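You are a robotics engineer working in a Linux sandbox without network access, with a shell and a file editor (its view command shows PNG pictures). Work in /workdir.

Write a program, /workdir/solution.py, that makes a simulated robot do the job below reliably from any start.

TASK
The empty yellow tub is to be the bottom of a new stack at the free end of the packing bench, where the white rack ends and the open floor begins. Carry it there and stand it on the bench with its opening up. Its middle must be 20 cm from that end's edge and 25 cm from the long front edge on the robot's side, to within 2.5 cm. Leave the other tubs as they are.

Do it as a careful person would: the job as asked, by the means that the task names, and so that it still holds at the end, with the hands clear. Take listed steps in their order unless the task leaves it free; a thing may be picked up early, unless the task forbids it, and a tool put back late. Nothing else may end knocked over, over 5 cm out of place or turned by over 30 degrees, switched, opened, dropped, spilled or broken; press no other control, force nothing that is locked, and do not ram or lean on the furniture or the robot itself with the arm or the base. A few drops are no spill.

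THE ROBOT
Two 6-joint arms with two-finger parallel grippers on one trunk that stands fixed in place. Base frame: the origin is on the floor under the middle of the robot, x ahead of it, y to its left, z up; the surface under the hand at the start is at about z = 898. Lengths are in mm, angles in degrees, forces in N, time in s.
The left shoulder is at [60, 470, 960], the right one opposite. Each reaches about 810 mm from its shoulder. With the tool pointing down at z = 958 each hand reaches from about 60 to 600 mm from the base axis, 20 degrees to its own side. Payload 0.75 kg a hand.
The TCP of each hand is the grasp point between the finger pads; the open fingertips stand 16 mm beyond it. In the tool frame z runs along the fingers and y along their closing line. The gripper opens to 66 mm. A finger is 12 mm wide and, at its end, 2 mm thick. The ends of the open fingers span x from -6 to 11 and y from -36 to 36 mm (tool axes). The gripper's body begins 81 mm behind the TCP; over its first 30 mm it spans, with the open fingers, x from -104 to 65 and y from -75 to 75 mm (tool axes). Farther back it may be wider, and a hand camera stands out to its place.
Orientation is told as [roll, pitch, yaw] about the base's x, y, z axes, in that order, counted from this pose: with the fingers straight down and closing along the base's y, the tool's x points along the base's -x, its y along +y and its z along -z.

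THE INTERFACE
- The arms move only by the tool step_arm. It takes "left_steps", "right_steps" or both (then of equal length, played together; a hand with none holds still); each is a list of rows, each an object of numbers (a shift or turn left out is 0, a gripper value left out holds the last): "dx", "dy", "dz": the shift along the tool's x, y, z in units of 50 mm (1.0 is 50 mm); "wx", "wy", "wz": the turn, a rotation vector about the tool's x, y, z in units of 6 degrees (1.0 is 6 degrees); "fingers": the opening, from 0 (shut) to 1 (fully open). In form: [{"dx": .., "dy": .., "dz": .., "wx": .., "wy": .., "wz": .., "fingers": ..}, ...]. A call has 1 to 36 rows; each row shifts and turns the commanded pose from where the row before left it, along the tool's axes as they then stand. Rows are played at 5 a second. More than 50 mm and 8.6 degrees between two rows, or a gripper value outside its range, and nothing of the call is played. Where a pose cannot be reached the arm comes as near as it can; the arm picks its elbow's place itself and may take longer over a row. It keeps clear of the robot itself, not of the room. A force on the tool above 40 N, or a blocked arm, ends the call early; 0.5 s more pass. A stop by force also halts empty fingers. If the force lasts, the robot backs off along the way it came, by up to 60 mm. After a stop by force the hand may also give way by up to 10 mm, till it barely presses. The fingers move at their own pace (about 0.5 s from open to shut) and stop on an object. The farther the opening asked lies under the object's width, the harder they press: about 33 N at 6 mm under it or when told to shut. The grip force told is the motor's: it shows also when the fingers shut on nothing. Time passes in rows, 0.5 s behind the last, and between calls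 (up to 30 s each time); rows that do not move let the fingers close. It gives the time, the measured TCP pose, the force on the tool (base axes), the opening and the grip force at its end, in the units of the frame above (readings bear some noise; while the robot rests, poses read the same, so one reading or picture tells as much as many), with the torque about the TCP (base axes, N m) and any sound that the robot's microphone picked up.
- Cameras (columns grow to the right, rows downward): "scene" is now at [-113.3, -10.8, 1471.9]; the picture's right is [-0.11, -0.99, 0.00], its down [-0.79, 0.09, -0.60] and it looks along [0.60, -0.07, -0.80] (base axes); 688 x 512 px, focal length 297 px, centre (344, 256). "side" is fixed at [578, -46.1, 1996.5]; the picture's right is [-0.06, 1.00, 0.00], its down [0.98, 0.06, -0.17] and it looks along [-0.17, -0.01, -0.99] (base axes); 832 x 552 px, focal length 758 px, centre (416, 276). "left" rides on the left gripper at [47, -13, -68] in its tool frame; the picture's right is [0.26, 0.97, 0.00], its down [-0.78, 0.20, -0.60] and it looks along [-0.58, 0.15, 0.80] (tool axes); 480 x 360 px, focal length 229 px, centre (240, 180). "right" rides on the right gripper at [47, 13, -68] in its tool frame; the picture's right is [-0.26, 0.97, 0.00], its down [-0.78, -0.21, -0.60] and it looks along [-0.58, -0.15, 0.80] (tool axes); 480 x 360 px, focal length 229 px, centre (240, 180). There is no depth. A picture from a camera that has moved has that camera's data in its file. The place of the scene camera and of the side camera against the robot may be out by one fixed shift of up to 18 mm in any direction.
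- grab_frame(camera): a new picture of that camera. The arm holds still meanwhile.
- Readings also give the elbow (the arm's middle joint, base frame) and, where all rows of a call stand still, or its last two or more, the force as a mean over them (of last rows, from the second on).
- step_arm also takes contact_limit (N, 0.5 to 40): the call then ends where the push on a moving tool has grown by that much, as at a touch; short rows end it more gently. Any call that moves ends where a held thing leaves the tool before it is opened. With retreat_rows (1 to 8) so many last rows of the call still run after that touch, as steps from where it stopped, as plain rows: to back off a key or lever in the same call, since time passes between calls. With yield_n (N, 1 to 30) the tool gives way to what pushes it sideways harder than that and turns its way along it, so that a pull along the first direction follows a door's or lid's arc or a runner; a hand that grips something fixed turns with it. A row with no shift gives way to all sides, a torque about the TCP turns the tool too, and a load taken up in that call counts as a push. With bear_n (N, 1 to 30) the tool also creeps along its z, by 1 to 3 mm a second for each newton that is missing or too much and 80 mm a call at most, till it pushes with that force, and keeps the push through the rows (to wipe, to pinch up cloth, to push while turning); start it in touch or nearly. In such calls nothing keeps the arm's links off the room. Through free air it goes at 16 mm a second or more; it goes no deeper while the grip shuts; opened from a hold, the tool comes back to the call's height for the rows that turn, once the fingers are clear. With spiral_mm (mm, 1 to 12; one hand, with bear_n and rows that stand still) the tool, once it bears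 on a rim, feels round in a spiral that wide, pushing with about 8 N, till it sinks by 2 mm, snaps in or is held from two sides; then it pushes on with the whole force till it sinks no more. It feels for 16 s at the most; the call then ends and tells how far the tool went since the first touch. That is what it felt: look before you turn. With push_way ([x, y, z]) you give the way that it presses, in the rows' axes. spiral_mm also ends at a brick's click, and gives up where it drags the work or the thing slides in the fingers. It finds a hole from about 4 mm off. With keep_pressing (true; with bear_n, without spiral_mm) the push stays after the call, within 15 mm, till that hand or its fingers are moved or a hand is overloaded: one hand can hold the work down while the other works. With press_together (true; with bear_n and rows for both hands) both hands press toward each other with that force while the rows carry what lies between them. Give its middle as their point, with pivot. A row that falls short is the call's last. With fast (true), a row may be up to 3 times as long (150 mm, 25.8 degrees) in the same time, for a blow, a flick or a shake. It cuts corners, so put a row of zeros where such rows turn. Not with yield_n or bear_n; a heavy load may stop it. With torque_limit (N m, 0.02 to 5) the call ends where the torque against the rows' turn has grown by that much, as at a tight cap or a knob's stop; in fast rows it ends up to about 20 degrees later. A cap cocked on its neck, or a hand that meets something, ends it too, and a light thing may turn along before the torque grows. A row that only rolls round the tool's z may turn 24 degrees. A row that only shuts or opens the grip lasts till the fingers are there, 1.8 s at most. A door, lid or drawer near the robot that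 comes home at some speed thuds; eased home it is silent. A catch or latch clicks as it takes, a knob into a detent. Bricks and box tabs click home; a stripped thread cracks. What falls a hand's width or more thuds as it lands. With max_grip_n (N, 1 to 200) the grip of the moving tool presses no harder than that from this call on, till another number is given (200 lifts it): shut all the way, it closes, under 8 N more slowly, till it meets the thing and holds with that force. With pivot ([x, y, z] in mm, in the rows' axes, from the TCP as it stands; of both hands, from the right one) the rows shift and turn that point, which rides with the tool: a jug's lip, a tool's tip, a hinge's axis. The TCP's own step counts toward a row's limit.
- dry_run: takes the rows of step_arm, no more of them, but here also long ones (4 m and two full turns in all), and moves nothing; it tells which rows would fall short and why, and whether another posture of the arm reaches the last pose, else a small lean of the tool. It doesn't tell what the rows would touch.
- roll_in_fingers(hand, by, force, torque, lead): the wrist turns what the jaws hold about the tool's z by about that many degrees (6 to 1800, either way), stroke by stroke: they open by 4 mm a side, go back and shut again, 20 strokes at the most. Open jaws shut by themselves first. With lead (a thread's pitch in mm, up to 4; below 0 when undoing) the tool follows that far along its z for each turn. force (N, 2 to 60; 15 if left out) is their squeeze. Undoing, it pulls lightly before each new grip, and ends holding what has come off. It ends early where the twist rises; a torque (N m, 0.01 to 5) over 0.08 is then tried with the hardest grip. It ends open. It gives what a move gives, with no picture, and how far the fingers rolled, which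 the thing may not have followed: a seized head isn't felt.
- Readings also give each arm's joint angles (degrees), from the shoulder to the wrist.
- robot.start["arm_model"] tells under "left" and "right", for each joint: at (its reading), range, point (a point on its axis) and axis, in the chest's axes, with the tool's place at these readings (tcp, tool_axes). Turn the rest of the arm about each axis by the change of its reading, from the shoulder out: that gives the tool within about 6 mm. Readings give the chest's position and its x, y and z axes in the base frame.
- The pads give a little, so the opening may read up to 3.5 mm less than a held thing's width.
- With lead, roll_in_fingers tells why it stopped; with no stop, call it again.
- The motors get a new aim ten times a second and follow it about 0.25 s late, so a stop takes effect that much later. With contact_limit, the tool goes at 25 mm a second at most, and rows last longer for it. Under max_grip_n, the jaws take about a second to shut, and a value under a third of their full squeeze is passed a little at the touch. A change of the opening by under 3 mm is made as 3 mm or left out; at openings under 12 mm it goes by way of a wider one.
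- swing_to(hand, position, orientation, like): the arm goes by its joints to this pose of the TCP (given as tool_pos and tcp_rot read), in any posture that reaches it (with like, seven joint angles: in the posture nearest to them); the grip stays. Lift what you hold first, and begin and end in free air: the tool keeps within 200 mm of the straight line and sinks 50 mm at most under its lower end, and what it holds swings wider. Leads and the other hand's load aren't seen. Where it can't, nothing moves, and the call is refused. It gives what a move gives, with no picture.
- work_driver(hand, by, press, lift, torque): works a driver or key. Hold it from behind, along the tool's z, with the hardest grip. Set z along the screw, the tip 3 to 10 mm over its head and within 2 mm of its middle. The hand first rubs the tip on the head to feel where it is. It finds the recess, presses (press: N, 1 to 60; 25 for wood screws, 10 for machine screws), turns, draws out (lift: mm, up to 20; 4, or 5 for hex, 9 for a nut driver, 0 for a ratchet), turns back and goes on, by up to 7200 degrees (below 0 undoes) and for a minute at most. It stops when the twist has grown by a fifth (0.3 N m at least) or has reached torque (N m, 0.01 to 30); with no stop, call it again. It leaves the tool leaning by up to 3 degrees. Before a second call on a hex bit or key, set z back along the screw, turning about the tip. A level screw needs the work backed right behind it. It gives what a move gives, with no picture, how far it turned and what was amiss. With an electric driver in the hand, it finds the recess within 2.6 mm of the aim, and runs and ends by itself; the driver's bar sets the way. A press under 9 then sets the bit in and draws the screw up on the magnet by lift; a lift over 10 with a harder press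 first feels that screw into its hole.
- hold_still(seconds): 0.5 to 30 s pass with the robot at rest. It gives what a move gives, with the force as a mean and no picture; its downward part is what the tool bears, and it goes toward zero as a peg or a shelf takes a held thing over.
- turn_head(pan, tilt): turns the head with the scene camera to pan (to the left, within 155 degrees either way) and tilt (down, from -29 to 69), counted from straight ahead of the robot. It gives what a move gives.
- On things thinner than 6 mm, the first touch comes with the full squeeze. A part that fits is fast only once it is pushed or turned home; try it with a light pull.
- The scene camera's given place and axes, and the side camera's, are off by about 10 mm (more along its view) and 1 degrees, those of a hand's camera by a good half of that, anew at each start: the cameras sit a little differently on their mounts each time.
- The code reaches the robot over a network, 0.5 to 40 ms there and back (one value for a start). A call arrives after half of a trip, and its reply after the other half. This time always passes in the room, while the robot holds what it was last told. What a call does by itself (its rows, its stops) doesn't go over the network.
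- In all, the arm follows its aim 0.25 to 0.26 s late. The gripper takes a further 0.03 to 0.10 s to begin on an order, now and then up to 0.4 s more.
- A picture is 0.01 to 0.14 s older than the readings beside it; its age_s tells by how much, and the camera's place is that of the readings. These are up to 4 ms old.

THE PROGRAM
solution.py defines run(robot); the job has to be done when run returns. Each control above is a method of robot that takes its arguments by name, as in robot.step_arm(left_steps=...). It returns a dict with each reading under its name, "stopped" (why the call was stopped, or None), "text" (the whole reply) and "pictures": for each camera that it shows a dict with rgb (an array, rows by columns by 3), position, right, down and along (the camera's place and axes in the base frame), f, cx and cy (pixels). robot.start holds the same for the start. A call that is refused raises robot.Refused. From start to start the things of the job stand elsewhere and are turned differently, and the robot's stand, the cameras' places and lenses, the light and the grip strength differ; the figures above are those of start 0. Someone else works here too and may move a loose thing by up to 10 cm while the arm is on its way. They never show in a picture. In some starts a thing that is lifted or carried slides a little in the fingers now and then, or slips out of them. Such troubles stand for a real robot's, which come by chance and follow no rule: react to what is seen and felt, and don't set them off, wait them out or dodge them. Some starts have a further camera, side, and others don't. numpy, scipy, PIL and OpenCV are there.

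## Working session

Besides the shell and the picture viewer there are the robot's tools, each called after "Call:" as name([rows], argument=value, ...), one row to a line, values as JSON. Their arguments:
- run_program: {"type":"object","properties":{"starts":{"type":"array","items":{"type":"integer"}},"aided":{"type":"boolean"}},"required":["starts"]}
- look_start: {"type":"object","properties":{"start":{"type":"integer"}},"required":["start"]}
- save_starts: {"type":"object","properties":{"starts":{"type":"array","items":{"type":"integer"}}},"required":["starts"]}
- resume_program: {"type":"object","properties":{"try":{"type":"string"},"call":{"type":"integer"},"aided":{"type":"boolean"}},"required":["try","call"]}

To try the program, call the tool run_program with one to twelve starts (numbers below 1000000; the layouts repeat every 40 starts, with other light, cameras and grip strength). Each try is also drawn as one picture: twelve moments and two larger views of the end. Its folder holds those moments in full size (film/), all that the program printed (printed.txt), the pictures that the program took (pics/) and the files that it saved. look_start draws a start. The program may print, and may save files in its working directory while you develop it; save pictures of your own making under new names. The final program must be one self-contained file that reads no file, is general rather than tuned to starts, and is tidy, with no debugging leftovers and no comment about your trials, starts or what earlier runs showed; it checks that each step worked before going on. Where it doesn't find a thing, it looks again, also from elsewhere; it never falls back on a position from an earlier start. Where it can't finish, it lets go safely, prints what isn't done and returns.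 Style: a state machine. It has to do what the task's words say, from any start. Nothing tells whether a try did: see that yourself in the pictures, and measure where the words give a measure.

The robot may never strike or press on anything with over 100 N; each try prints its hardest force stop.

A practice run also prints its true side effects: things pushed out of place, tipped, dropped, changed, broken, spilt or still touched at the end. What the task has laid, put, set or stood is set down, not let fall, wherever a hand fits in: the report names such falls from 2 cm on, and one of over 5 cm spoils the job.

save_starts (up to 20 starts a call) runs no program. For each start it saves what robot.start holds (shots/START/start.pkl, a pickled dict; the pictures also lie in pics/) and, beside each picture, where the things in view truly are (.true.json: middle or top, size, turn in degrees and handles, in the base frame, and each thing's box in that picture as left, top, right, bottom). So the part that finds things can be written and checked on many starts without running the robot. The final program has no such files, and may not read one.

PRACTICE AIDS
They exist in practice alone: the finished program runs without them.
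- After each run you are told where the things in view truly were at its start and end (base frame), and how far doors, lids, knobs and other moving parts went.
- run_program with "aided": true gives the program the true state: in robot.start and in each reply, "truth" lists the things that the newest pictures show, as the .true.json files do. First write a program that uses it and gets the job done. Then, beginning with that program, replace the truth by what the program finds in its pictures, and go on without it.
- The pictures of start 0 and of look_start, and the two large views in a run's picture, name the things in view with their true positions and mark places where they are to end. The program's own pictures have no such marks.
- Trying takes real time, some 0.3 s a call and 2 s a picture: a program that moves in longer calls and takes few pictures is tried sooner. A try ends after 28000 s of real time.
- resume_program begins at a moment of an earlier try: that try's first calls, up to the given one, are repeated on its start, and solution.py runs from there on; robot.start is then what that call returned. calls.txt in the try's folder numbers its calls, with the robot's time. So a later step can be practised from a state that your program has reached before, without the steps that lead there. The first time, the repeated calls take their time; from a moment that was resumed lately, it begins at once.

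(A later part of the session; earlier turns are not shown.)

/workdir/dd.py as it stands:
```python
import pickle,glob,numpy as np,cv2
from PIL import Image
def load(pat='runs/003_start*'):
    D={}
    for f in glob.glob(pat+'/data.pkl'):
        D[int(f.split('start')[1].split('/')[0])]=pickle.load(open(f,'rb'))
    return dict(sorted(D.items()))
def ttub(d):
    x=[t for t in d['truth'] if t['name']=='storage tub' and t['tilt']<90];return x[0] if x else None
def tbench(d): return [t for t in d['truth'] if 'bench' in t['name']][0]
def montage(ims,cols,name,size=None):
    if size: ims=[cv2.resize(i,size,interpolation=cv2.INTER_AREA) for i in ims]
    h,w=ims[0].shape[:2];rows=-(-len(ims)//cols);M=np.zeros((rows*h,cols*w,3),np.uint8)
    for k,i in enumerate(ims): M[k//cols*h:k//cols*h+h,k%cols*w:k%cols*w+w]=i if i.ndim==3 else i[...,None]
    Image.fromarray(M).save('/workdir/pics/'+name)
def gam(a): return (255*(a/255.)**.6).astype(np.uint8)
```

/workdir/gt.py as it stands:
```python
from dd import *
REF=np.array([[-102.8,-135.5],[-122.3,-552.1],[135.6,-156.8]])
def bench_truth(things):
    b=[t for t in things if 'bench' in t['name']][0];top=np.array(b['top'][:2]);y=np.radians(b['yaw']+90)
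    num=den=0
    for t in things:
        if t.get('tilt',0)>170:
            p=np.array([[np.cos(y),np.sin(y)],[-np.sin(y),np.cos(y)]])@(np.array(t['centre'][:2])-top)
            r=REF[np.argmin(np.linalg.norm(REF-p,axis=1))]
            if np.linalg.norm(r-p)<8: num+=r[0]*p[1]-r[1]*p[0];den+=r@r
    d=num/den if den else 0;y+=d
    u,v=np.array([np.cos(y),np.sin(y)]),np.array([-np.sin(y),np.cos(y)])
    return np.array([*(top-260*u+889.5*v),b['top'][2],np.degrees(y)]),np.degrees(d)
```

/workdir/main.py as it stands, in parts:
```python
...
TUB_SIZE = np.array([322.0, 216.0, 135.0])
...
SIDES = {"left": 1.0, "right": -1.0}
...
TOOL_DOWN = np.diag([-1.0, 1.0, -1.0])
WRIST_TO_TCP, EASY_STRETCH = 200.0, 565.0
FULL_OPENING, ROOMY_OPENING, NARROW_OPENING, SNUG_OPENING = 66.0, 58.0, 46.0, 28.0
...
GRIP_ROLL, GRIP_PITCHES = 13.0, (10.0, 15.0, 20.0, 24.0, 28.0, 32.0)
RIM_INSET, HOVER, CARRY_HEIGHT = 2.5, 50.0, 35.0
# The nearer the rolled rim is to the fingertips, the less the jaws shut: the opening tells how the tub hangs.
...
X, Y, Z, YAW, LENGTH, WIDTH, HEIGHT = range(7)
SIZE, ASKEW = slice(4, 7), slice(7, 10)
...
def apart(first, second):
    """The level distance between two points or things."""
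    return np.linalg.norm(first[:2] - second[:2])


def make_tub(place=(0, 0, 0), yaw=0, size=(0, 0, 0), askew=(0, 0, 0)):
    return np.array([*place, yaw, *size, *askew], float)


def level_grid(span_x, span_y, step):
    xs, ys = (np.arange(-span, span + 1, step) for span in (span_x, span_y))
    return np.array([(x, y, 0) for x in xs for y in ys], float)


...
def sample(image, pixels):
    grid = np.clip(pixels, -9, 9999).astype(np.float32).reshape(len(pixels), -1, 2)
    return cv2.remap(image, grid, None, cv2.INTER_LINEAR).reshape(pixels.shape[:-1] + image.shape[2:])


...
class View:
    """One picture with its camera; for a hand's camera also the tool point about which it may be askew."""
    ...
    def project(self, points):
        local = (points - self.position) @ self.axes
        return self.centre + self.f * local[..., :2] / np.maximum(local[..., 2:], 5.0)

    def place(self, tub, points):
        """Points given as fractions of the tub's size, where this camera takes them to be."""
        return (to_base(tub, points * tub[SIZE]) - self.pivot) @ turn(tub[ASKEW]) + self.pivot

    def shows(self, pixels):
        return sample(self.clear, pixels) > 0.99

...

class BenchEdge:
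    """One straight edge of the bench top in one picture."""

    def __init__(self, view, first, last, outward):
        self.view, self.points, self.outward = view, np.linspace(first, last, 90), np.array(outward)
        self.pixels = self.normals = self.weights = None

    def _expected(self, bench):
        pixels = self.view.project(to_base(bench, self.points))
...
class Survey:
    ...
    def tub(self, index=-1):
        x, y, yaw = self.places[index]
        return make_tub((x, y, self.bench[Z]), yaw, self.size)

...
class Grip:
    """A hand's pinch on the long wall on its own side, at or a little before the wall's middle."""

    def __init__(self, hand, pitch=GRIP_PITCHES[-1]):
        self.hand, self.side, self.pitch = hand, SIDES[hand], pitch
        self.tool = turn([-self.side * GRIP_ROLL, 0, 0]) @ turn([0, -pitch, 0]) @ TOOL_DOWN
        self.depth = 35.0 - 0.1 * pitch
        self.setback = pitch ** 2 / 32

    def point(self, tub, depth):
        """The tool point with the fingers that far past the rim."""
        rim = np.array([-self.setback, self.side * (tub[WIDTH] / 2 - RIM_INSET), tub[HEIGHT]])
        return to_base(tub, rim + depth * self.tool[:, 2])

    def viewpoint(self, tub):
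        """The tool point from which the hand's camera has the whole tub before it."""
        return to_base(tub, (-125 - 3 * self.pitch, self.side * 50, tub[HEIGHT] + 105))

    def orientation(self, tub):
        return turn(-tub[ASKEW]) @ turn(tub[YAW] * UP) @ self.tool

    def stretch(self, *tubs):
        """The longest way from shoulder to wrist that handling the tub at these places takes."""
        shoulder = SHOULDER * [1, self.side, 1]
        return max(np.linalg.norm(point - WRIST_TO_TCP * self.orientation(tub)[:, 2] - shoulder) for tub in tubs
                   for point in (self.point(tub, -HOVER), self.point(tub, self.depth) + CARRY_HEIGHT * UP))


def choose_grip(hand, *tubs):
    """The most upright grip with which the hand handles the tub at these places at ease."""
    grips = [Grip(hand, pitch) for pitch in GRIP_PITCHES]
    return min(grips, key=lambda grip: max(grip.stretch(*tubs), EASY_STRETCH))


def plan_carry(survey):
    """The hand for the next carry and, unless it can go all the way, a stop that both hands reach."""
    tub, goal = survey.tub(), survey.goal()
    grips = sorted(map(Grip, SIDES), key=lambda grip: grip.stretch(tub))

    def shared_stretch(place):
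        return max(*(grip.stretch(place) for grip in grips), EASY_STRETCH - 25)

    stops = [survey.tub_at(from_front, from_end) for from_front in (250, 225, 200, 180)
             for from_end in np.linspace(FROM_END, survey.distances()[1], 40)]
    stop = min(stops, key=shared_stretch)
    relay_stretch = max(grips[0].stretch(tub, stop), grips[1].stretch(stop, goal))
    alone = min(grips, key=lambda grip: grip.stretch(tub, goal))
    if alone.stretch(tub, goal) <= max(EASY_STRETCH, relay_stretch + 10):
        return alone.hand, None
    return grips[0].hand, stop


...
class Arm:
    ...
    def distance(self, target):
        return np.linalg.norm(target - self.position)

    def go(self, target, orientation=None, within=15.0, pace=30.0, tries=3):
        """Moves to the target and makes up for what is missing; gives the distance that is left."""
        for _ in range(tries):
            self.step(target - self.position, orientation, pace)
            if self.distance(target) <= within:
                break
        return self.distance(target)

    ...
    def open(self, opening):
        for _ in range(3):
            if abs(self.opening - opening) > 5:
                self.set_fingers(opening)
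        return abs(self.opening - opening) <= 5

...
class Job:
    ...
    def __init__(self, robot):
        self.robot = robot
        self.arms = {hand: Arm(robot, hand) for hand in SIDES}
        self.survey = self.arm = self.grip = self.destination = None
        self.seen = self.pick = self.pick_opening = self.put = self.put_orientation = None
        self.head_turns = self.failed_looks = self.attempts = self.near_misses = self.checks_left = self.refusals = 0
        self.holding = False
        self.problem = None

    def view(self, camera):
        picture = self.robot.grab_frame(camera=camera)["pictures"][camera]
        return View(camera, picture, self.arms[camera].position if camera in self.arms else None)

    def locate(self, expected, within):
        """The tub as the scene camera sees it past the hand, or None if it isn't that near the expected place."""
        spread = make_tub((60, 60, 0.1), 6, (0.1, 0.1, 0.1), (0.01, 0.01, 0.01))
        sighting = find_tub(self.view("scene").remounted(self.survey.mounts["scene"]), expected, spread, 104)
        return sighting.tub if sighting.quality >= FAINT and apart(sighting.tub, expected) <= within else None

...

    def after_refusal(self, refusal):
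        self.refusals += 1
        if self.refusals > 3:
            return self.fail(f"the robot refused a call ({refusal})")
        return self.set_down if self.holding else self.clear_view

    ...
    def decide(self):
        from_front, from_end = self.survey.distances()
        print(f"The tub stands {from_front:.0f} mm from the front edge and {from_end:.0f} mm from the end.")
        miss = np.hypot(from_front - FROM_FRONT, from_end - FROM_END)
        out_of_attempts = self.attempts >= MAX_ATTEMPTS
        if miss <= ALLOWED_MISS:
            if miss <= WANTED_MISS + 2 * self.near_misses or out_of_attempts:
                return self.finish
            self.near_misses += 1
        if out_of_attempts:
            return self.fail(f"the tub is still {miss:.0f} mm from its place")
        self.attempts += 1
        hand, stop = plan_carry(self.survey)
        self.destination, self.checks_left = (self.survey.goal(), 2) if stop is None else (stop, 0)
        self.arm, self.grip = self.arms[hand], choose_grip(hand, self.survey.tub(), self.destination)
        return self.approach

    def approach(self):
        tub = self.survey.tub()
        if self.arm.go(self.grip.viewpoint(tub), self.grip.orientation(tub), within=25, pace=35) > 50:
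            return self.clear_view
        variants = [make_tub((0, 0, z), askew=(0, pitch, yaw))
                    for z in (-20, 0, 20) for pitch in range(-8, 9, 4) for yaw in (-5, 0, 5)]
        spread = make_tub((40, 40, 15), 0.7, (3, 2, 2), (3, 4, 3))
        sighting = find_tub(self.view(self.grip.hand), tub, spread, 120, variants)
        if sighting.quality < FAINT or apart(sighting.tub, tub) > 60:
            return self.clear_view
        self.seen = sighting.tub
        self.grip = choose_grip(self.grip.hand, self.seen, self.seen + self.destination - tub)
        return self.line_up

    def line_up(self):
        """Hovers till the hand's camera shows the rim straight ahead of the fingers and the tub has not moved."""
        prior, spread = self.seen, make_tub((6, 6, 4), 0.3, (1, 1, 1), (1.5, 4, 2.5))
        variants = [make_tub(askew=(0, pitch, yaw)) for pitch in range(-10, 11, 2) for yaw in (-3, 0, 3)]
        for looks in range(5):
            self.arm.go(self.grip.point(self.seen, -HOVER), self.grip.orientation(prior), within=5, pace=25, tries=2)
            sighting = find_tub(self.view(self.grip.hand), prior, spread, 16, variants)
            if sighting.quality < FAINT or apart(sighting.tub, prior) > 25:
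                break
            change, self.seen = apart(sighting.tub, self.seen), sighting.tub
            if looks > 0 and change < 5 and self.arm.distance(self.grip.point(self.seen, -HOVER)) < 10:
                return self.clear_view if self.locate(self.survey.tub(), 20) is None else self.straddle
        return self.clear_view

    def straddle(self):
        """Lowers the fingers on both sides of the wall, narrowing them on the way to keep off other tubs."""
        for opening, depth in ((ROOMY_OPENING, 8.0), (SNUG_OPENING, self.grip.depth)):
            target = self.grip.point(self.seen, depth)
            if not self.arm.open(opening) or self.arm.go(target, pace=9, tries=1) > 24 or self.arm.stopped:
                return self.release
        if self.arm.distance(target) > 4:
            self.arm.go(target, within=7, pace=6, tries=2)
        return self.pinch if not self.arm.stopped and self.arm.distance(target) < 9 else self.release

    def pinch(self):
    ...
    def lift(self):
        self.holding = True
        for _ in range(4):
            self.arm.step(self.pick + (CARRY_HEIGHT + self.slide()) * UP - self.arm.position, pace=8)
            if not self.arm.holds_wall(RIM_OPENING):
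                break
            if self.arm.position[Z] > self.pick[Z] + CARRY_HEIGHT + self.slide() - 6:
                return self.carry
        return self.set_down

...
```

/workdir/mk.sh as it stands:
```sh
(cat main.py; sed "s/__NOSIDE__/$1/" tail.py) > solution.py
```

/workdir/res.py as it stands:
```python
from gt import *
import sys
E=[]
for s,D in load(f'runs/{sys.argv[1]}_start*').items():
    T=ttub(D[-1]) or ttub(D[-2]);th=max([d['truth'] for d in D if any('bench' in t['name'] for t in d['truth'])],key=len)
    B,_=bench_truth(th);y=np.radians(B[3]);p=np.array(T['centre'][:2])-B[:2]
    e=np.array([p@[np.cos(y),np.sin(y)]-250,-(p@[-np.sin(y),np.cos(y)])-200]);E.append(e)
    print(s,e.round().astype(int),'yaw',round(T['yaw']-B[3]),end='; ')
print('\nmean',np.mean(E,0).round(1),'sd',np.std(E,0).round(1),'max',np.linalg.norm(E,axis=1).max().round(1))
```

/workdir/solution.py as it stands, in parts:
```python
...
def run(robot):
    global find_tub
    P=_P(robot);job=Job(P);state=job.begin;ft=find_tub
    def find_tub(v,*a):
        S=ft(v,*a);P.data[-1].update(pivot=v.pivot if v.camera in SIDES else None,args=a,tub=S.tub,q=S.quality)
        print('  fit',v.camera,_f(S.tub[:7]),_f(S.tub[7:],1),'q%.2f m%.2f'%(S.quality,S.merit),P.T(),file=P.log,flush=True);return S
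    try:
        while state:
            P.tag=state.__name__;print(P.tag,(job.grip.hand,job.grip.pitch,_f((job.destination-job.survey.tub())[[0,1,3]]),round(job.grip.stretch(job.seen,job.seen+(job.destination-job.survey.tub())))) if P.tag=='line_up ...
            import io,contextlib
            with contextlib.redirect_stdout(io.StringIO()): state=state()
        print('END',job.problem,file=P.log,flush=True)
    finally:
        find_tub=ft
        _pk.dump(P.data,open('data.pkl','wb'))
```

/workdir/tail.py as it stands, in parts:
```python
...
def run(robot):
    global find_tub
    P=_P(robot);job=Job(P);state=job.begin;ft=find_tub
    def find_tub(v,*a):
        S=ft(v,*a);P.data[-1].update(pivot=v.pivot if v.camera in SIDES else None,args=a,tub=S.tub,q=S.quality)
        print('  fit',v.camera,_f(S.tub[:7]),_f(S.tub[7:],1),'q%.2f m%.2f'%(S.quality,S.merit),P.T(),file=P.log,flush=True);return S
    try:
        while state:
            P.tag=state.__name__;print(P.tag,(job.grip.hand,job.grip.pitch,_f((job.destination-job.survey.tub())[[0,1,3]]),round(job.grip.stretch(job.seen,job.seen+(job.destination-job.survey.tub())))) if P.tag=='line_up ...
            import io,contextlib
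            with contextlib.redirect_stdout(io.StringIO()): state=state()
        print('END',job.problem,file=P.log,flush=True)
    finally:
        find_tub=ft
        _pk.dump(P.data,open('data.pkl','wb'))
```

View /workdir/runs/020_start124/film.png

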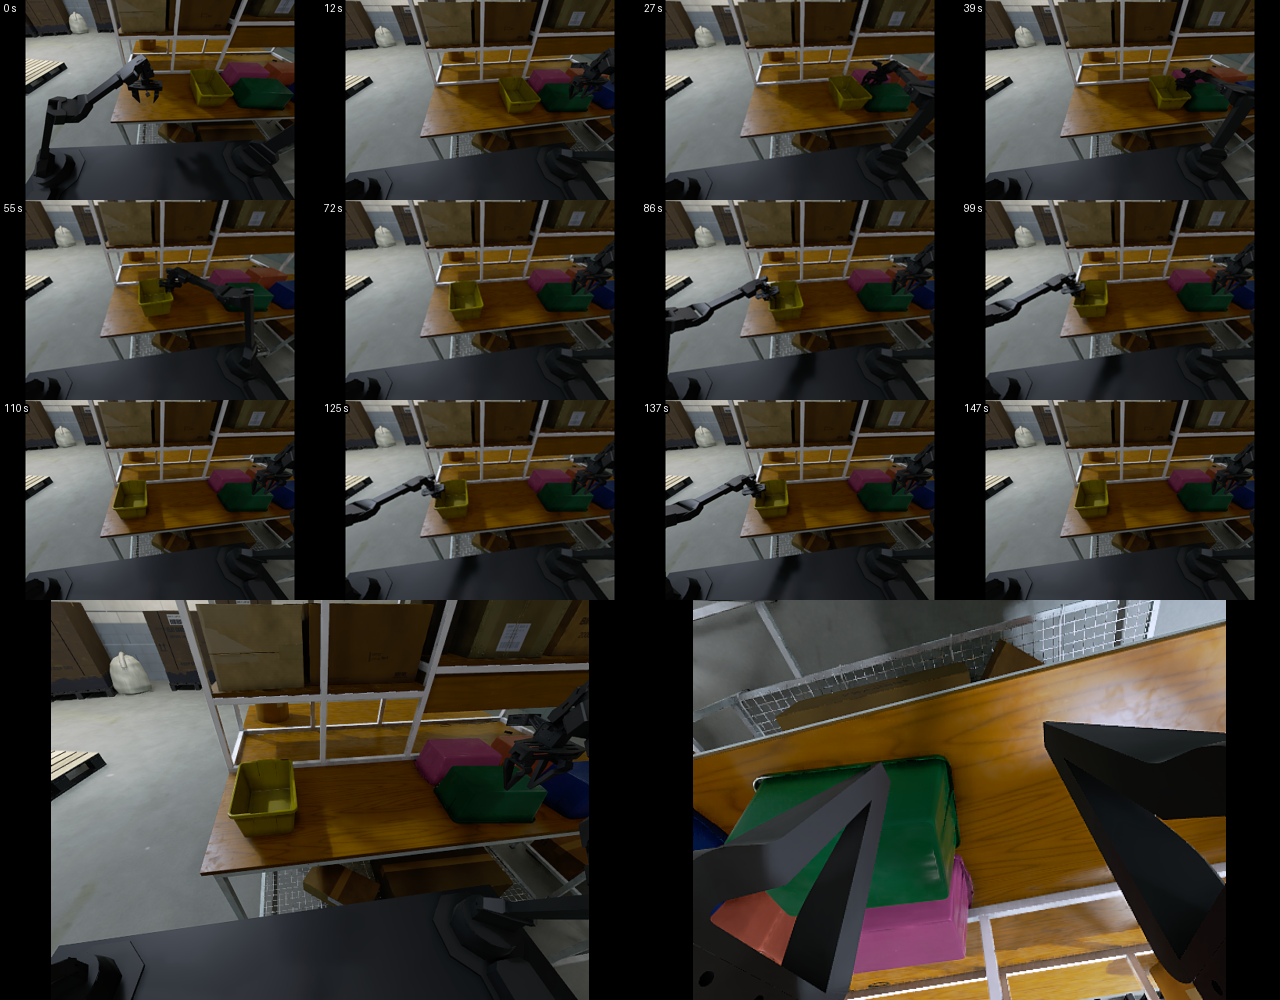

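```bash
cd /workdir && sed -i 's/^    T=ttub(D\[-1\]) or ttub(D\[-2\]);th=/    T=ttub(D[-1]) or ttub(D[-2])\n    if T is None: print(s,"no truth",end="; ");continue\n    th=/' res.py && python3 res.py 020; head -24 runs/020_start124/log.txt; echo ....; sed -n 8,62p runs/020_start213/log.txt; echo ....; grep -n -A14 "^approach" runs/020_start6/log.txt | sed -n 17,32p; grep -n -A14 "^approach" runs/020_start172/log.txt | sed -n 17,32p
```

```text
6 [ 0 -1] yaw 0; 11 [-6 -3] yaw -2; 14 [3 2] yaw -1; 44 [ -5 -10] yaw -1; 53 [-1 -2] yaw 0; 124 no truth; 126 [-6  1] yaw -1; 133 [0 0] yaw 1; 168 [-1  0] yaw 0; 172 [-3  0] yaw -2; 173 [-3  4] yaw 1; 213 [ 3 -5] yaw -1; 
mean [-1.7 -1.2] sd [2.9 3.5] max 10.6
begin 
clear_view 
  l 3.1 [288 35 1110] F6 op 66.0 [529 -388 961 0 0] (0.3, 0.1, 0.0)  
  l 6.7 [248 561 1141] F14 op 66.0 [529 -388 961 0 0] (-1.2, 0.0, 0.1)  
  r 7.6 [245 -777 1105] F18 op 66.0 [529 -388 961 0 0] (0.5, 0.5, 0.0)  
  r 9.6 [251 -561 1150] F14 op 66.0 [529 -388 961 0 0] (-0.5, 0.3, 0.0)  
measure_bench 
measure_tub 
  fit scene [533 -388 886 0 319 213 133] [-0.6 -0.8 0.0] q0.97 m1.84 [529 -388 961 0 0]
  fit side [541 -400 885 -1 320 212 133] [-0.6 -0.8 0.0] q0.94 m1.84 [529 -388 961 0 0]
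decide [229.0 665.8]
approach 
  r 15.0 [329 -432 1126] F15 op 66.0 [529 -388 961 0 0] (12.7, -22.8, -5.3)  
  fit right [534 -394 884 -0 319 211 130] [2.6 -0.8 0.5] q0.91 m1.75 [529 -388 961 0 0]
line_up ('right', 24.0, '[-3 382 0]', 563)
  r 17.7 [490 -506 1060] F17 op 66.0 [546 -479 961 0 0] (10.4, -22.2, -4.8)  
  r 18.7 [495 -507 1060] F16 op 66.0 [546 -479 961 0 0] (10.4, -22.2, -4.8)  
  fit right [534 -394 884 -0 319 211 130] [2.8 -0.9 0.4] q0.16 m0.32 [546 -479 961 0 0]
clear_view 
  r 19.7 [496 -507 1083] F18 op 66.0 [546 -479 961 0 0] (10.5, -22.4, -4.8)  
  r 21.9 [255 -561 1155] F14 op 66.0 [546 -479 961 0 0] (-0.6, 0.1, -0.1)  
measure_tub 
  fit scene [536 -473 891 0 315 213 129] [-0.5 -0.5 0.0] q0.96 m1.85 [546 -479 961 0 0]
  fit side [554 -488 892 -0 318 213 129] [-0.4 -0.6 0.0] q0.92 m1.80 [546 -479 961 0 0]
....
  fit scene [447 -299 907 -6 327 215 136] [-0.1 0.3 0.0] q0.98 m1.88 [434 -311 961 -6 0]
decide [184.1 542.3]
approach 
  r 14.1 [252 -328 1150] F8 op 66.0 [434 -311 961 -6 0] (15.2, -23.8, -12.3)  
  fit right [415 -313 878 -6 328 215 135] [-3.2 -4.0 -1.9] q0.94 m1.74 [434 -311 961 -6 0]
line_up ('right', 10.0, '[49 313 0]', 551)
  r 16.8 [390 -424 1056] F16 op 66.0 [434 -311 961 -6 0] (16.4, -5.2, -6.8)  
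  r 17.7 [391 -428 1061] F15 op 66.0 [434 -311 961 -6 0] (16.4, -5.2, -6.9)  
  fit right [419 -301 881 -6 328 215 135] [-4.9 3.8 1.1] q0.85 m1.54 [434 -311 961 -6 0]
  r 18.7 [394 -416 1065] F16 op 66.0 [434 -311 961 -6 0] (16.6, -5.2, -7.0)  
  fit right [419 -302 880 -6 328 215 135] [-4.3 4.1 0.1] q0.92 m1.62 [434 -311 961 -6 0]
  fit scene [452 -296 903 -6 328 216 136] [0.0 0.0 -0.0] q0.97 m1.88 [434 -311 961 -6 0]
straddle 
  r 20.1 [394 -415 1065] F11 op 58.0 [434 -311 961 -6 0] (16.5, -5.2, -7.0)  
  r 22.2 [410 -406 1013] F8 op 58.0 [434 -311 961 -6 0] (16.4, -6.1, -7.1)  
  r 23.3 [410 -404 1012] F5 op 28.1 [434 -311 961 -6 0] (16.7, -6.1, -6.8)  
  r 24.8 [411 -399 985] F7 op 28.1 [434 -311 961 -6 0] (16.5, -5.9, -7.1)  
pinch 
  r 25.9 [411 -399 984] F7 op 2.1 [432 -308 963 -5 1] (16.4, -5.7, -7.4)  
  r 26.9 [411 -397 983] F7 op 2.6 [432 -307 961 -5 0] (14.0, -5.7, -8.7)  
  fit scene [450 -292 903 -5 328 216 136] [-0.0 0.0 -0.0] q0.92 m1.76 [432 -307 961 -5 0]
lift 
  r 28.8 [408 -401 1003] F13 op 2.1 [429 -312 976 -4 4] (11.8, -4.0, -6.5)  
  r 29.9 [412 -398 1020] F15 op 2.1 [434 -310 993 -4 4] (11.8, -4.4, -6.5)  
carry 
  r 30.8 [412 -387 1022] F15 op 2.1 [434 -299 995 -4 4] (11.8, -4.6, -6.5)  
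  r 31.9 [415 -373 1022] F14 op 9.9 [436 -289 972 -5 8] (11.8, -5.1, -6.6)  
set_down 
  r 33.1 [418 -372 1021] F9 op 3.1 [439 -283 972 -5 6] (12.2, -5.9, -6.8)  
  r 34.2 [417 -370 1014] F15 op 3.4 [437 -280 968 -4 5] (12.7, -5.8, -7.5)  
  r 35.3 [416 -373 1007] F17 op 4.4 [436 -281 965 -5 2] (12.7, -5.6, -7.9)  
  r 36.4 [415 -373 1002] F15 op 5.2 [435 -280 963 -5 1] (12.8, -5.7, -7.9)  
  r 37.3 [415 -373 1002] F14 op 5.2 [435 -280 963 -5 1] (12.8, -5.7, -7.9)  
release 
  r 38.5 [413 -374 999] F11 op 46.0 [435 -280 961 -5 0] (12.2, -5.6, -6.6)  
withdraw 
  r 40.4 [402 -390 1075] F10 op 46.0 [435 -280 961 -5 0] (11.9, -4.1, -6.3)  
clear_view 
  r 42.5 [251 -563 1154] F10 op 46.0 [435 -280 961 -5 0] (1.6, 0.9, -0.2)  
  r 43.6 [250 -563 1154] F10 op 65.8 [435 -280 961 -5 0] (1.6, 1.0, -0.2)  
measure_tub 
  fit scene [454 -269 906 -5 329 216 136] [-0.1 0.1 0.0] q0.98 m1.89 [435 -280 961 -5 0]
decide [182.7 510.7]
approach 
  r 46.5 [249 -298 1155] F4 op 65.8 [435 -280 961 -5 0] (15.0, -23.8, -11.0)  
  fit right [417 -285 878 -5 328 215 135] [-3.0 -4.5 -1.5] q0.95 m1.75 [435 -280 961 -5 0]
line_up ('right', 10.0, '[47 283 -1]', 553)
  r 49.3 [396 -399 1056] F16 op 65.8 [435 -280 961 -5 0] (16.1, -4.8, -6.0)  
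  r 50.2 [396 -400 1060] F15 op 65.8 [435 -280 961 -5 0] (16.2, -4.7, -5.9)  
  fit right [421 -271 881 -5 329 215 135] [-4.2 3.6 -0.4] q0.71 m1.28 [435 -280 961 -5 0]
  r 51.3 [399 -388 1066] F16 op 65.8 [435 -280 961 -5 0] (16.4, -5.0, -6.0)  
  fit right [421 -271 880 -5 329 215 135] [-4.4 3.4 0.0] q0.91 m1.61 [435 -280 961 -5 0]
  fit scene [454 -266 903 -5 328 216 136] [-0.0 0.0 -0.0] q0.98 m1.89 [435 -280 961 -5 0]
straddle 
  r 52.7 [399 -387 1066] F16 op 58.0 [435 -280 961 -5 0] (16.3, -4.7, -6.1)  
....
60:approach 
61-  l 61.9 [290 83 1151] F16 op 66.1 [484 -6 964 -7 0] (-15.6, -31.0, 1.8)  
62-  fit left [462 -2 901 -7 313 210 138] [-0.7 0.3 3.8] q0.89 m1.68 [484 -6 964 -7 0]
63-line_up ('left', 24.0, '[80 64 0]', 556)
64-  l 64.4 [434 112 1085] F18 op 66.1 [503 83 964 -6 0] (-13.9, -23.7, -4.9)  
65-  fit left [464 1 903 -7 313 210 138] [-0.4 7.9 1.6] q0.57 m0.90 [503 83 964 -6 0]
66-  l 65.4 [439 116 1085] F14 op 66.1 [503 83 964 -6 0] (-14.0, -23.7, -4.8)  
67-  fit left [465 7 903 -7 313 210 138] [-0.5 8.0 -0.4] q0.59 m0.97 [503 83 964 -6 0]
68-  l 66.4 [443 121 1082] F12 op 66.1 [503 83 964 -6 0] (-13.7, -23.4, -4.9)  
69-  l 67.4 [442 122 1078] F17 op 66.1 [503 83 964 -6 0] (-13.4, -23.0, -5.0)  
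70-  fit left [465 8 903 -7 313 210 138] [-0.7 7.5 -0.4] q0.60 m0.98 [503 83 964 -6 0]
71-  fit scene [519 90 900 -6 314 210 138] [-0.0 -0.0 -0.0] q0.86 m1.60 [503 83 964 -6 0]
72-clear_view 
73-  l 68.7 [439 125 1114] F14 op 66.1 [503 83 964 -6 0] (-13.6, -23.3, -5.0)  
74-  l 71.8 [251 563 1146] F10 op 66.1 [503 83 964 -6 0] (-2.1, 0.1, 0.0)  
--
57:approach 
58-  l 58.4 [334 48 1150] F30 op 66.1 [509 27 956 5 0] (-13.8, -14.4, 8.4)  
59-  fit left [514 19 882 5 318 216 133] [-0.1 2.0 0.4] q0.85 m1.61 [509 27 956 5 0]
60-line_up ('left', 15.0, '[-3 124 -1]', 555)
61-  l 61.0 [485 132 1062] F7 op 66.1 [500 95 956 4 0] (-14.4, -16.6, 8.0)  
62-  fit left [515 17 883 5 318 216 133] [-0.1 2.6 1.9] q0.46 m0.75 [500 95 956 4 0]
63-  l 62.1 [485 132 1061] F5 op 66.1 [500 95 956 4 0] (-14.3, -16.6, 8.0)  
64-  fit left [515 17 883 5 318 216 133] [-0.1 2.6 1.7] q0.46 m0.75 [500 95 956 4 0]
65-  fit scene [496 85 898 4 318 216 133] [-0.0 -0.0 -0.0] q0.82 m1.52 [500 95 956 4 0]
66-clear_view 
67-  l 63.2 [486 133 1080] F27 op 66.1 [500 95 956 4 0] (-14.0, -16.3, 7.8)  
68-  l 66.6 [250 561 1136] F9 op 66.1 [500 95 956 4 0] (-2.1, 1.2, 0.2)  
69-measure_tub 
70-  fit scene [491 84 889 5 315 216 131] [0.2 -0.3 -0.0] q0.88 m1.68 [500 95 956 4 0]
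71-  fit side [502 92 894 4 319 217 132] [0.5 -0.2 -0.0] q0.79 m1.61 [500 95 956 4 0]
--
```

```bash
cd /workdir && sed -n 24,60p runs/020_start124/log.txt; python3 -c "
from dd import *
D=load('runs/020_start124')[124]
for d in D: print(d['tag'],d['cam'],len(d['truth']) if d['truth'] is not None else None, end=' | ')
"; ls runs/020_start124 runs/020_start124/film
```

```text
  fit side [554 -488 892 -0 318 213 129] [-0.4 -0.6 0.0] q0.92 m1.80 [546 -479 961 0 0]
decide [245.4 757.9]
approach 
  r 24.5 [344 -527 1131] F12 op 66.0 [546 -479 961 0 0] (13.2, -22.9, -5.2)  
  fit right [546 -482 874 0 319 211 130] [2.6 -1.6 0.1] q0.86 m1.64 [546 -479 961 0 0]
line_up ('right', 24.0, '[-20 472 -0]', 558)
  r 27.1 [506 -595 1048] F18 op 66.0 [546 -479 961 0 0] (10.8, -21.7, -4.6)  
  fit right [546 -472 875 0 319 210 131] [2.2 -0.7 -1.1] q0.73 m1.37 [546 -479 961 0 0]
  r 28.2 [508 -586 1048] F14 op 66.0 [546 -479 961 0 0] (10.8, -21.5, -4.4)  
  fit right [546 -472 875 0 319 210 131] [2.3 -0.5 -0.9] q0.79 m1.49 [546 -479 961 0 0]
  fit scene [543 -475 896 0 319 212 130] [-0.0 -0.0 -0.0] q0.96 m1.85 [546 -479 961 0 0]
straddle 
  r 29.6 [509 -585 1049] F19 op 58.1 [546 -479 961 0 0] (10.4, -21.5, -4.2)  
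  r 31.8 [537 -570 1013] F14 op 57.1 [546 -479 961 0 0] (10.2, -23.5, -3.7)  
  r 32.9 [536 -572 1004] F6 op 28.1 [546 -479 961 0 0] (10.2, -22.4, -3.9)  
  r 34.4 [542 -572 982] F20 op 27.7 [546 -479 961 0 0] (9.9, -22.9, -4.3)  
  r 35.5 [543 -572 982] F24 op 27.7 [546 -479 961 0 0] (9.4, -23.9, -4.0)  
  r 36.7 [544 -571 982] F33 op 28.1  (9.3, -24.7, -4.2)  
pinch 
  r 37.8 [543 -569 982] F27 op 2.3  (9.6, -25.1, -4.1)  
  r 38.8 [544 -568 982] F28 op 2.6  (7.1, -25.2, -4.6)  
  fit scene [546 -474 896 -2 319 212 130] [-0.0 -0.0 0.0] q0.94 m1.79 
lift 
  r 40.6 [536 -562 989] F21 op 2.3  (6.5, -21.4, -2.8)  
  r 42.1 [544 -566 1019] F22 op 2.3  (6.3, -21.5, -2.1)  
carry 
  r 43.1 [546 -559 1017] F11 op 2.3  (6.3, -21.4, -2.4)  
  r 44.2 [546 -544 1009] F17 op 2.3  (6.1, -20.5, -1.9)  
  r 45.5 [547 -514 1011] F22 op 2.3  (6.0, -20.0, -1.9)  
  r 47.5 [543 -443 1016] F22 op 2.3  (5.6, -19.9, -1.5)  
  r 49.4 [536 -372 1016] F11 op 2.3  (5.2, -19.9, -1.2)  
  r 51.4 [531 -303 1028] F22 op 2.3 [528 -213 1000 0 4] (5.4, -21.4, -0.8)  
  r 53.3 [530 -234 1017] F24 op 2.3 [526 -145 987 0 5] (5.2, -21.3, -0.7)  
  r 55.2 [528 -163 1014] F27 op 2.3 [524 -75 983 1 6] (5.1, -21.5, -0.2)  
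  r 57.0 [525 -96 1015] F36 op 2.3 [519 -8 982 2 6] (4.8, -21.3, 0.4)  
set_down 
  r 58.5 [528 -93 992] F30 op 2.6 [521 -5 963 4 2] (5.7, -21.6, -0.4)  
measure_bench scene 3 | measure_bench side 3 | measure_tub scene 3 | measure_tub side 3 | approach right 3 | line_up right 4 | measure_tub scene 3 | measure_tub side 2 | approach right 2 | line_up right 4 | line_up right 4 | line_up scene 4 | pinch scene 0 | measure_tub scene 0 | measure_tub side 0 | approach left 0 | line_up left 0 | line_up left 0 | line_up scene 0 | pinch scene 0 | check_place scene 0 | measure_tub scene 0 | measure_tub side 0 | approach left 0 | line_up left 0 | line_up left 0 | line_up scene 0 | pinch scene 0 | check_place scene 0 | measure_tub scene 0 | measure_tub side 0 | runs/020_start124:
calls.txt
data.pkl
film
film.png
log.txt
pics
printed.txt
solution.py

runs/020_start124/film:
00_0s.png
01_12s.png
02_27s.png
03_39s.png
04_55s.png
05_72s.png
06_86s.png
07_99s.png
08_110s.png
09_125s.png
10_137s.png
11_147s.png
```

```bash
cd /workdir && ls runs/020_start124/pics | head -30; sed -n 20,36p runs/020_start124/calls.txt | cut -c1-260; python3 -c "
from dd import *
D=load('runs/020_start124')[124]
ims=[gam(np.asarray(D[i]['reply']['pictures'][D[i]['cam']]['rgb'])) for i in (7,10,11,12)]
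ims[0]=ims[0][150:450,0:400];ims[2]=ims[2][120:330,380:660];ims[3]=ims[3][120:330,380:660]
montage(ims,2,'a.png',(720,540))
print(D[10]['truth'])
"
```

```text
000_left.json
000_left.png
000_right.json
000_right.png
000_scene.json
000_scene.png
000_side.json
000_side.png
008_scene.json
008_scene.png
009_side.json
009_side.png
010_scene.json
010_scene.png
011_side.json
011_side.png
013_right.json
013_right.png
017_right.json
017_right.png
020_scene.json
020_scene.png
021_side.json
021_side.png
023_right.json
023_right.png
026_right.json
026_right.png
028_right.json
028_right.png
20 24.5 s step_arm
21 24.5 s grab_frame
22 27.1 s step_arm
23 27.2 s grab_frame
24 28.2 s step_arm
25 28.2 s grab_frame
26 28.4 s grab_frame
27 29.6 s step_arm
28 31.8 s step_arm
29 32.9 s step_arm
30 34.4 s step_arm
31 35.5 s step_arm
32 36.7 s step_arm
33 37.8 s step_arm
34 38.8 s step_arm
35 38.8 s grab_frame
36 40.6 s step_arm
[{'name': 'storage tub', 'centre': [546.0, -479.0, 961.0], 'size': [315.0, 208.0, 131.0], 'yaw': 0.0, 'tilt': 0, 'foot_top_z': [895.0, 1027.0]}, {'name': 'packing bench', 'top': [564.0, -615.0, 895.0], 'size': [1750.0, 500.0], 'yaw': -90.0}, {'name': 'storage tub', 'centre': [462.0, -751.0, 961.0], 'size': [315.0, 208.0, 131.0], 'yaw': -97.0, 'tilt': 180, 'foot_top_z': [895.0, 1027.0]}, {'name': 'storage tub', 'centre': [700.0, -772.0, 961.0], 'size': [315.0, 208.0, 131.0], 'yaw': 86.0, 'tilt': 180, 'foot_top_z': [895.0, 1027.0]}]
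```

View /workdir/pics/a.png

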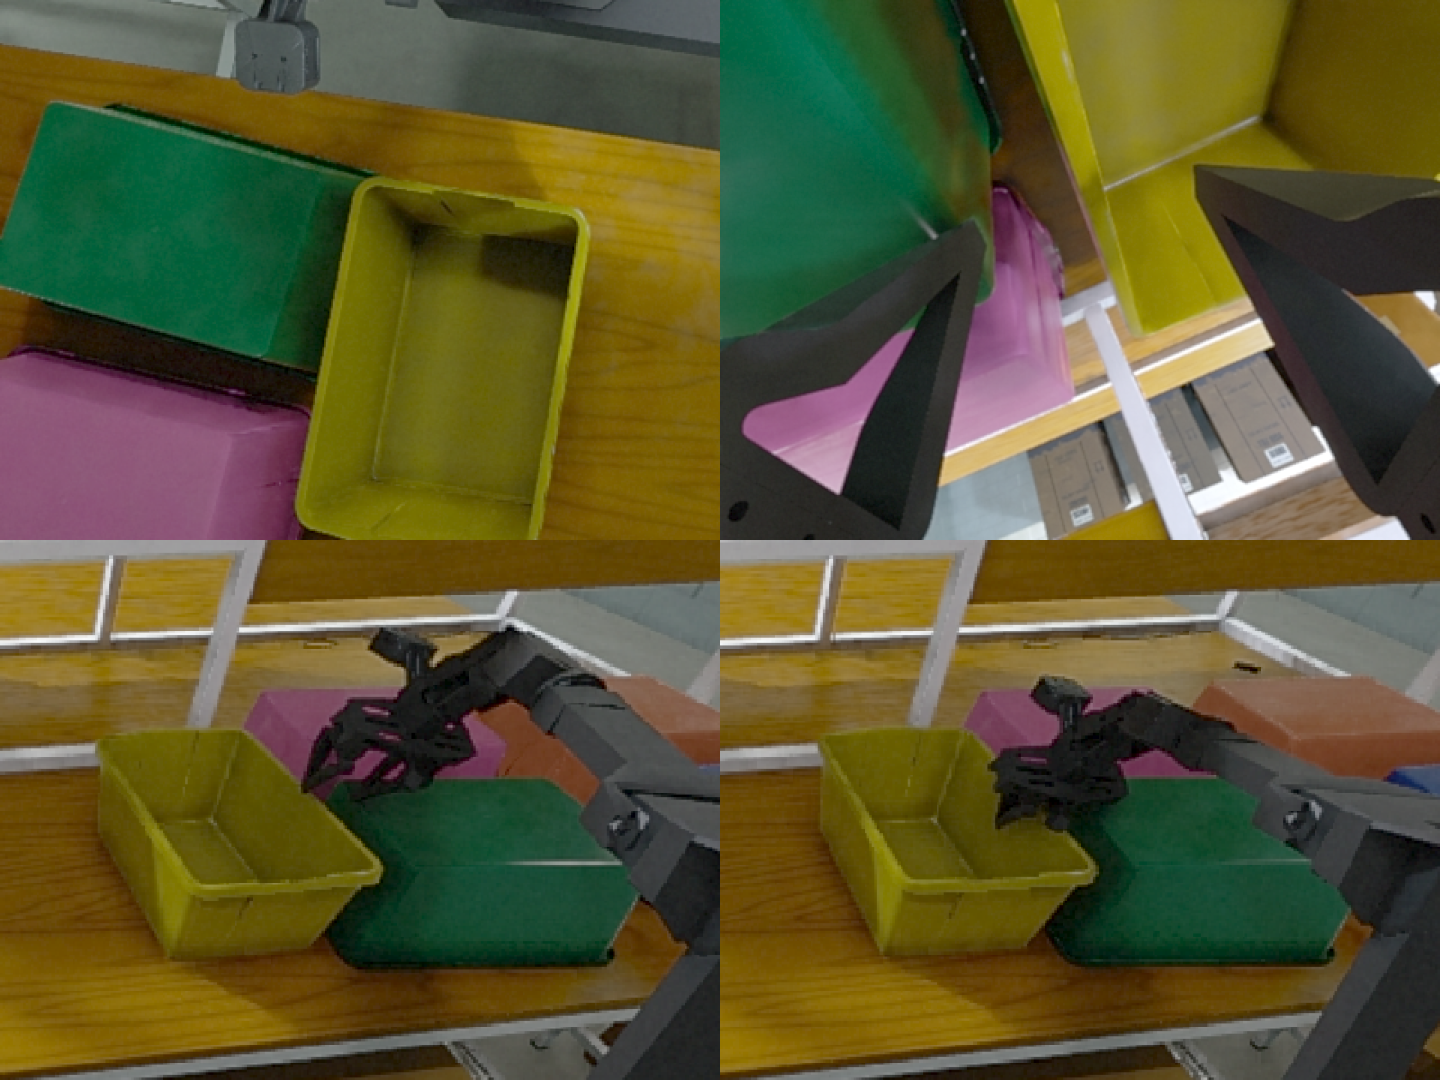

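```bash
cd /workdir && cat > t16.py <<'E'
from dd import *
from main import *
def crowd(view,tub,side):
    strip=level_grid(150,15,5)+[0,side*(tub[WIDTH]/2+30),0]
    pixels=view.project(view.place(tub,strip/tub[SIZE]))
    ok=view.shows(pixels)
    r,g,b=sample(view.rgb,pixels).T
    f=np.maximum(g-r,b-g)/(r+g+b+30)
    return ok.sum(),[round(float(((f>t)&ok).sum()/(ok.sum()+5)),2) for t in (.02,.04,.08)]
R=[]
for f in sorted(glob.glob('runs/0[012]*/data.pkl')):
    if int(f[5:8])<9: continue
    D=pickle.load(open(f,'rb'))
    for a,b in zip(D,D[1:]):
        if a['tag']=='line_up' and a['cam']!='scene' and b['tag']=='line_up' and b['cam']=='scene' and 'pivot' in a:
            v=View(a['cam'],a['reply']['pictures'][a['cam']],a['pivot'])
            T=ttub(a);G=[t for t in a['truth'] if t.get('tilt')==180]
            gap=None
            if T and G:
                y=np.radians(T['yaw']);gap=round(min((np.array(T['centre'][:2])-g['centre'][:2])@[-np.sin(y),np.cos(y)] for g in G)-T['size'][0]/2-T['size'][1]/2)
            R.append((*crowd(v,a['tub'],SIDES[a['cam']]),gap,f[5:-9],a['cam']))
print(len(R),min(r[0] for r in R))
for r in R:
    if r[1][0]>0.02 or (r[2] is not None and r[2]<75): print(r)
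E
python3 t16.py
```

```text
118 248
(np.int64(269), [0.36, 0.3, 0.22], 25, '009_start46', 'right')
(np.int64(269), [0.0, 0.0, 0.0], 43, '009_start50', 'right')
(np.int64(274), [0.11, 0.11, 0.1], 24, '010_start44', 'right')
(np.int64(273), [0.0, 0.0, 0.0], 43, '012_start90', 'right')
(np.int64(280), [0.33, 0.29, 0.22], 10, '020_start124', 'right')
(np.int64(279), [0.0, 0.0, 0.0], 51, '020_start126', 'right')
(np.int64(301), [0.0, 0.0, 0.0], 63, '020_start168', 'right')
(np.int64(274), [0.0, 0.0, 0.0], 63, '020_start168', 'right')
```

```bash
cd /workdir && python3 - <<'E'
s=open('main.py').read()
def rep(a,b):
    global s
    assert s.count(a)==1,a
    s=s.replace(a,b)
rep('''class BenchEdge:''','''def room_beside(view, tub, side):
    """Whether the bench beside that long wall is bare: its wood and glare have no green or blue tinge."""
    strip = level_grid(150, 20, 5) + [0, side * (tub[WIDTH] / 2 + 35), 0]
    pixels = view.project(view.place(tub, strip / tub[SIZE]))
    red, green, blue = sample(view.rgb, pixels)[view.shows(pixels)].T
    tinge = np.maximum(green - red, blue - green) / (red + green + blue + 30)
    return np.sum(tinge > 0.04) <= 0.05 * len(tinge)


class BenchEdge:''')
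rep('''    """A hand's pinch on the long wall on its own side, at or a little before the wall's middle."""

    def __init__(self, hand, pitch=GRIP_PITCHES[-1]):
        self.hand, self.side, self.pitch = hand, SIDES[hand], pitch
''','''    """A hand's pinch on the left or right long wall, at or a little before the wall's middle."""

    def __init__(self, hand, side, pitch=GRIP_PITCHES[-1]):
        self.hand, self.side, self.pitch = hand, side, pitch
''')
rep("SHOULDER * [1, self.side, 1]","SHOULDER * [1, SIDES[self.hand], 1]")
rep('''

def choose_grip(hand, *tubs):
    """The most upright grip with which the hand handles the tub at these places at ease."""
    grips = [Grip(hand, pitch) for pitch in GRIP_PITCHES]
    return min(grips, key=lambda grip: max(grip.stretch(*tubs), EASY_STRETCH))


def plan_carry(survey):
    """The hand for the next carry and, unless it can go all the way, a stop that both hands reach."""
    tub, goal = survey.tub(), survey.goal()
    grips = sorted(map(Grip, SIDES), key=lambda grip: grip.stretch(tub))
''','''
    def pitched_for(self, *tubs):
        """The most upright such grip that handles the tub at these places at ease."""
        grips = [Grip(self.hand, self.side, pitch) for pitch in GRIP_PITCHES]
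        return min(grips, key=lambda grip: max(grip.stretch(*tubs), EASY_STRETCH))


def plan_carry(survey, cramped):
    """The grip for the next carry and, unless it goes all the way, where it stops.

    A hand takes the wall on its own side, as far as a stop that both hands reach. If that wall is
    cramped, it first takes the tub a short way out by the other one.
    """
    tub, goal = survey.tub(), survey.goal()
    grips = sorted((Grip(hand, side) for hand, side in SIDES.items()), key=lambda grip: grip.stretch(tub))
    if cramped and apart(tub, goal) > SHORT_WAY:
        across, stop = Grip(grips[0].hand, -grips[0].side), tub + (goal - tub) * SHORT_WAY / apart(tub, goal)
        if across.stretch(tub, stop) <= EASY_STRETCH:
            return across, stop
''')
rep('''        return alone.hand, None
    return grips[0].hand, stop''','''        return alone, None
    return grips[0], stop''')
rep("RIM_INSET, HOVER, CARRY_HEIGHT = 2.5, 50.0, 35.0","RIM_INSET, HOVER, CARRY_HEIGHT, SHORT_WAY = 2.5, 50.0, 35.0, 70.0")
rep("        self.holding = False\n        self.problem","        self.holding = self.cramped = False\n        self.problem")
rep('''        hand, stop = plan_carry(self.survey)''','''        grip, stop = plan_carry(self.survey, self.cramped)''')
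rep("self.arms[hand], choose_grip(hand, self.survey.tub(), self.destination)","self.arms[grip.hand], grip.pitched_for(self.survey.tub(), self.destination)")
rep("choose_grip(self.grip.hand, self.seen,","self.grip.pitched_for(self.seen,")
rep('''                return self.clear_view if self.locate(self.survey.tub(), 20) is None else self.straddle
        return self.clear_view
''','''                return self.check_room
        return self.clear_view

    def check_room(self):
        """Makes sure that nobody has moved the tub and that the hand fits in beside it."""
        if not self.cramped and not room_beside(self.view(self.grip.hand), self.seen, self.grip.side):
            self.cramped = True
            return self.clear_view
        return self.clear_view if self.locate(self.survey.tub(), 20) is None else self.straddle
''')
rep('''        """Hovers till the hand's camera shows the rim straight ahead of the fingers and the tub has not moved."""''','''        """Hovers till the hand's camera shows the rim straight ahead of the fingers."""''')
rep('''                return self.release
        if self.arm.distance(target) > 4:
            self.arm.go(target, within=7, pace=6, tries=2)
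        return self.pinch if not self.arm.stopped and self.arm.distance(target) < 9 else self.release
''','''                return self.after_block()
        if self.arm.distance(target) > 4:
            self.arm.go(target, within=7, pace=6, tries=2)
        return self.pinch if not self.arm.stopped and self.arm.distance(target) < 9 else self.after_block()
''')
rep('''    def after_refusal(self''','''    def after_block(self):
        self.cramped = not self.cramped
        return self.release

    def after_refusal(self''')
rep("        self.holding = True\n","        self.holding, self.cramped = True, False\n")
open('main.py','w').write(s)
E
python3 - <<'E'
import sys;sys.path.insert(0,'/workdir')
from main import *
# reach of the far wall for cramped tubs
for x,y in [(546,-479),(600,-470),(520,-430),(560,-400),(620,-400),(650,-440),(430,-500),(680,-420)]:
    t=make_tub((x,y,900),0,TUB_SIZE);s=t+make_tub((0,70,0))
    g=Grip('right',1.).pitched_for(t,s);print(x,y,g.pitch,round(g.stretch(t,s)),round(g.stretch(t)))
E
sed -i 's/(job.grip.hand,job.grip.pitch,/(job.grip.hand,"FAR"*int(job.grip.side!=SIDES[job.grip.hand]),job.grip.pitch,/' tail.py
```

```text
546 -479 15.0 563 539
600 -470 24.0 563 541
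520 -430 20.0 544 513
560 -400 28.0 548 515
620 -400 32.0 576 546
650 -440 32.0 582 557
430 -500 10.0 494 470
680 -420 32.0 614 588
```

```bash
cd /workdir && sed -i 's/if across.stretch(tub, stop) <= EASY_STRETCH:/if across.stretch(tub, stop) <= LONGEST_STRETCH:/; s/^WRIST_TO_TCP, EASY_STRETCH = 200.0, 565.0/WRIST_TO_TCP, EASY_STRETCH, LONGEST_STRETCH = 200.0, 565.0, 582.0/; s/2.5, 50.0, 35.0, 70.0/2.5, 50.0, 35.0, 65.0/' main.py && sh mk.sh False && sed -i 's/job=Job(P);state/job=Job(P);job.cramped=not(520<robot.start["truth"][0].get("centre",[0])[0]<535 or 470<robot.start["truth"][0].get("centre",[0])[0]<474);state/' solution.py && grep -c 'job.cramped=not' solution.py
```

```text
1
```

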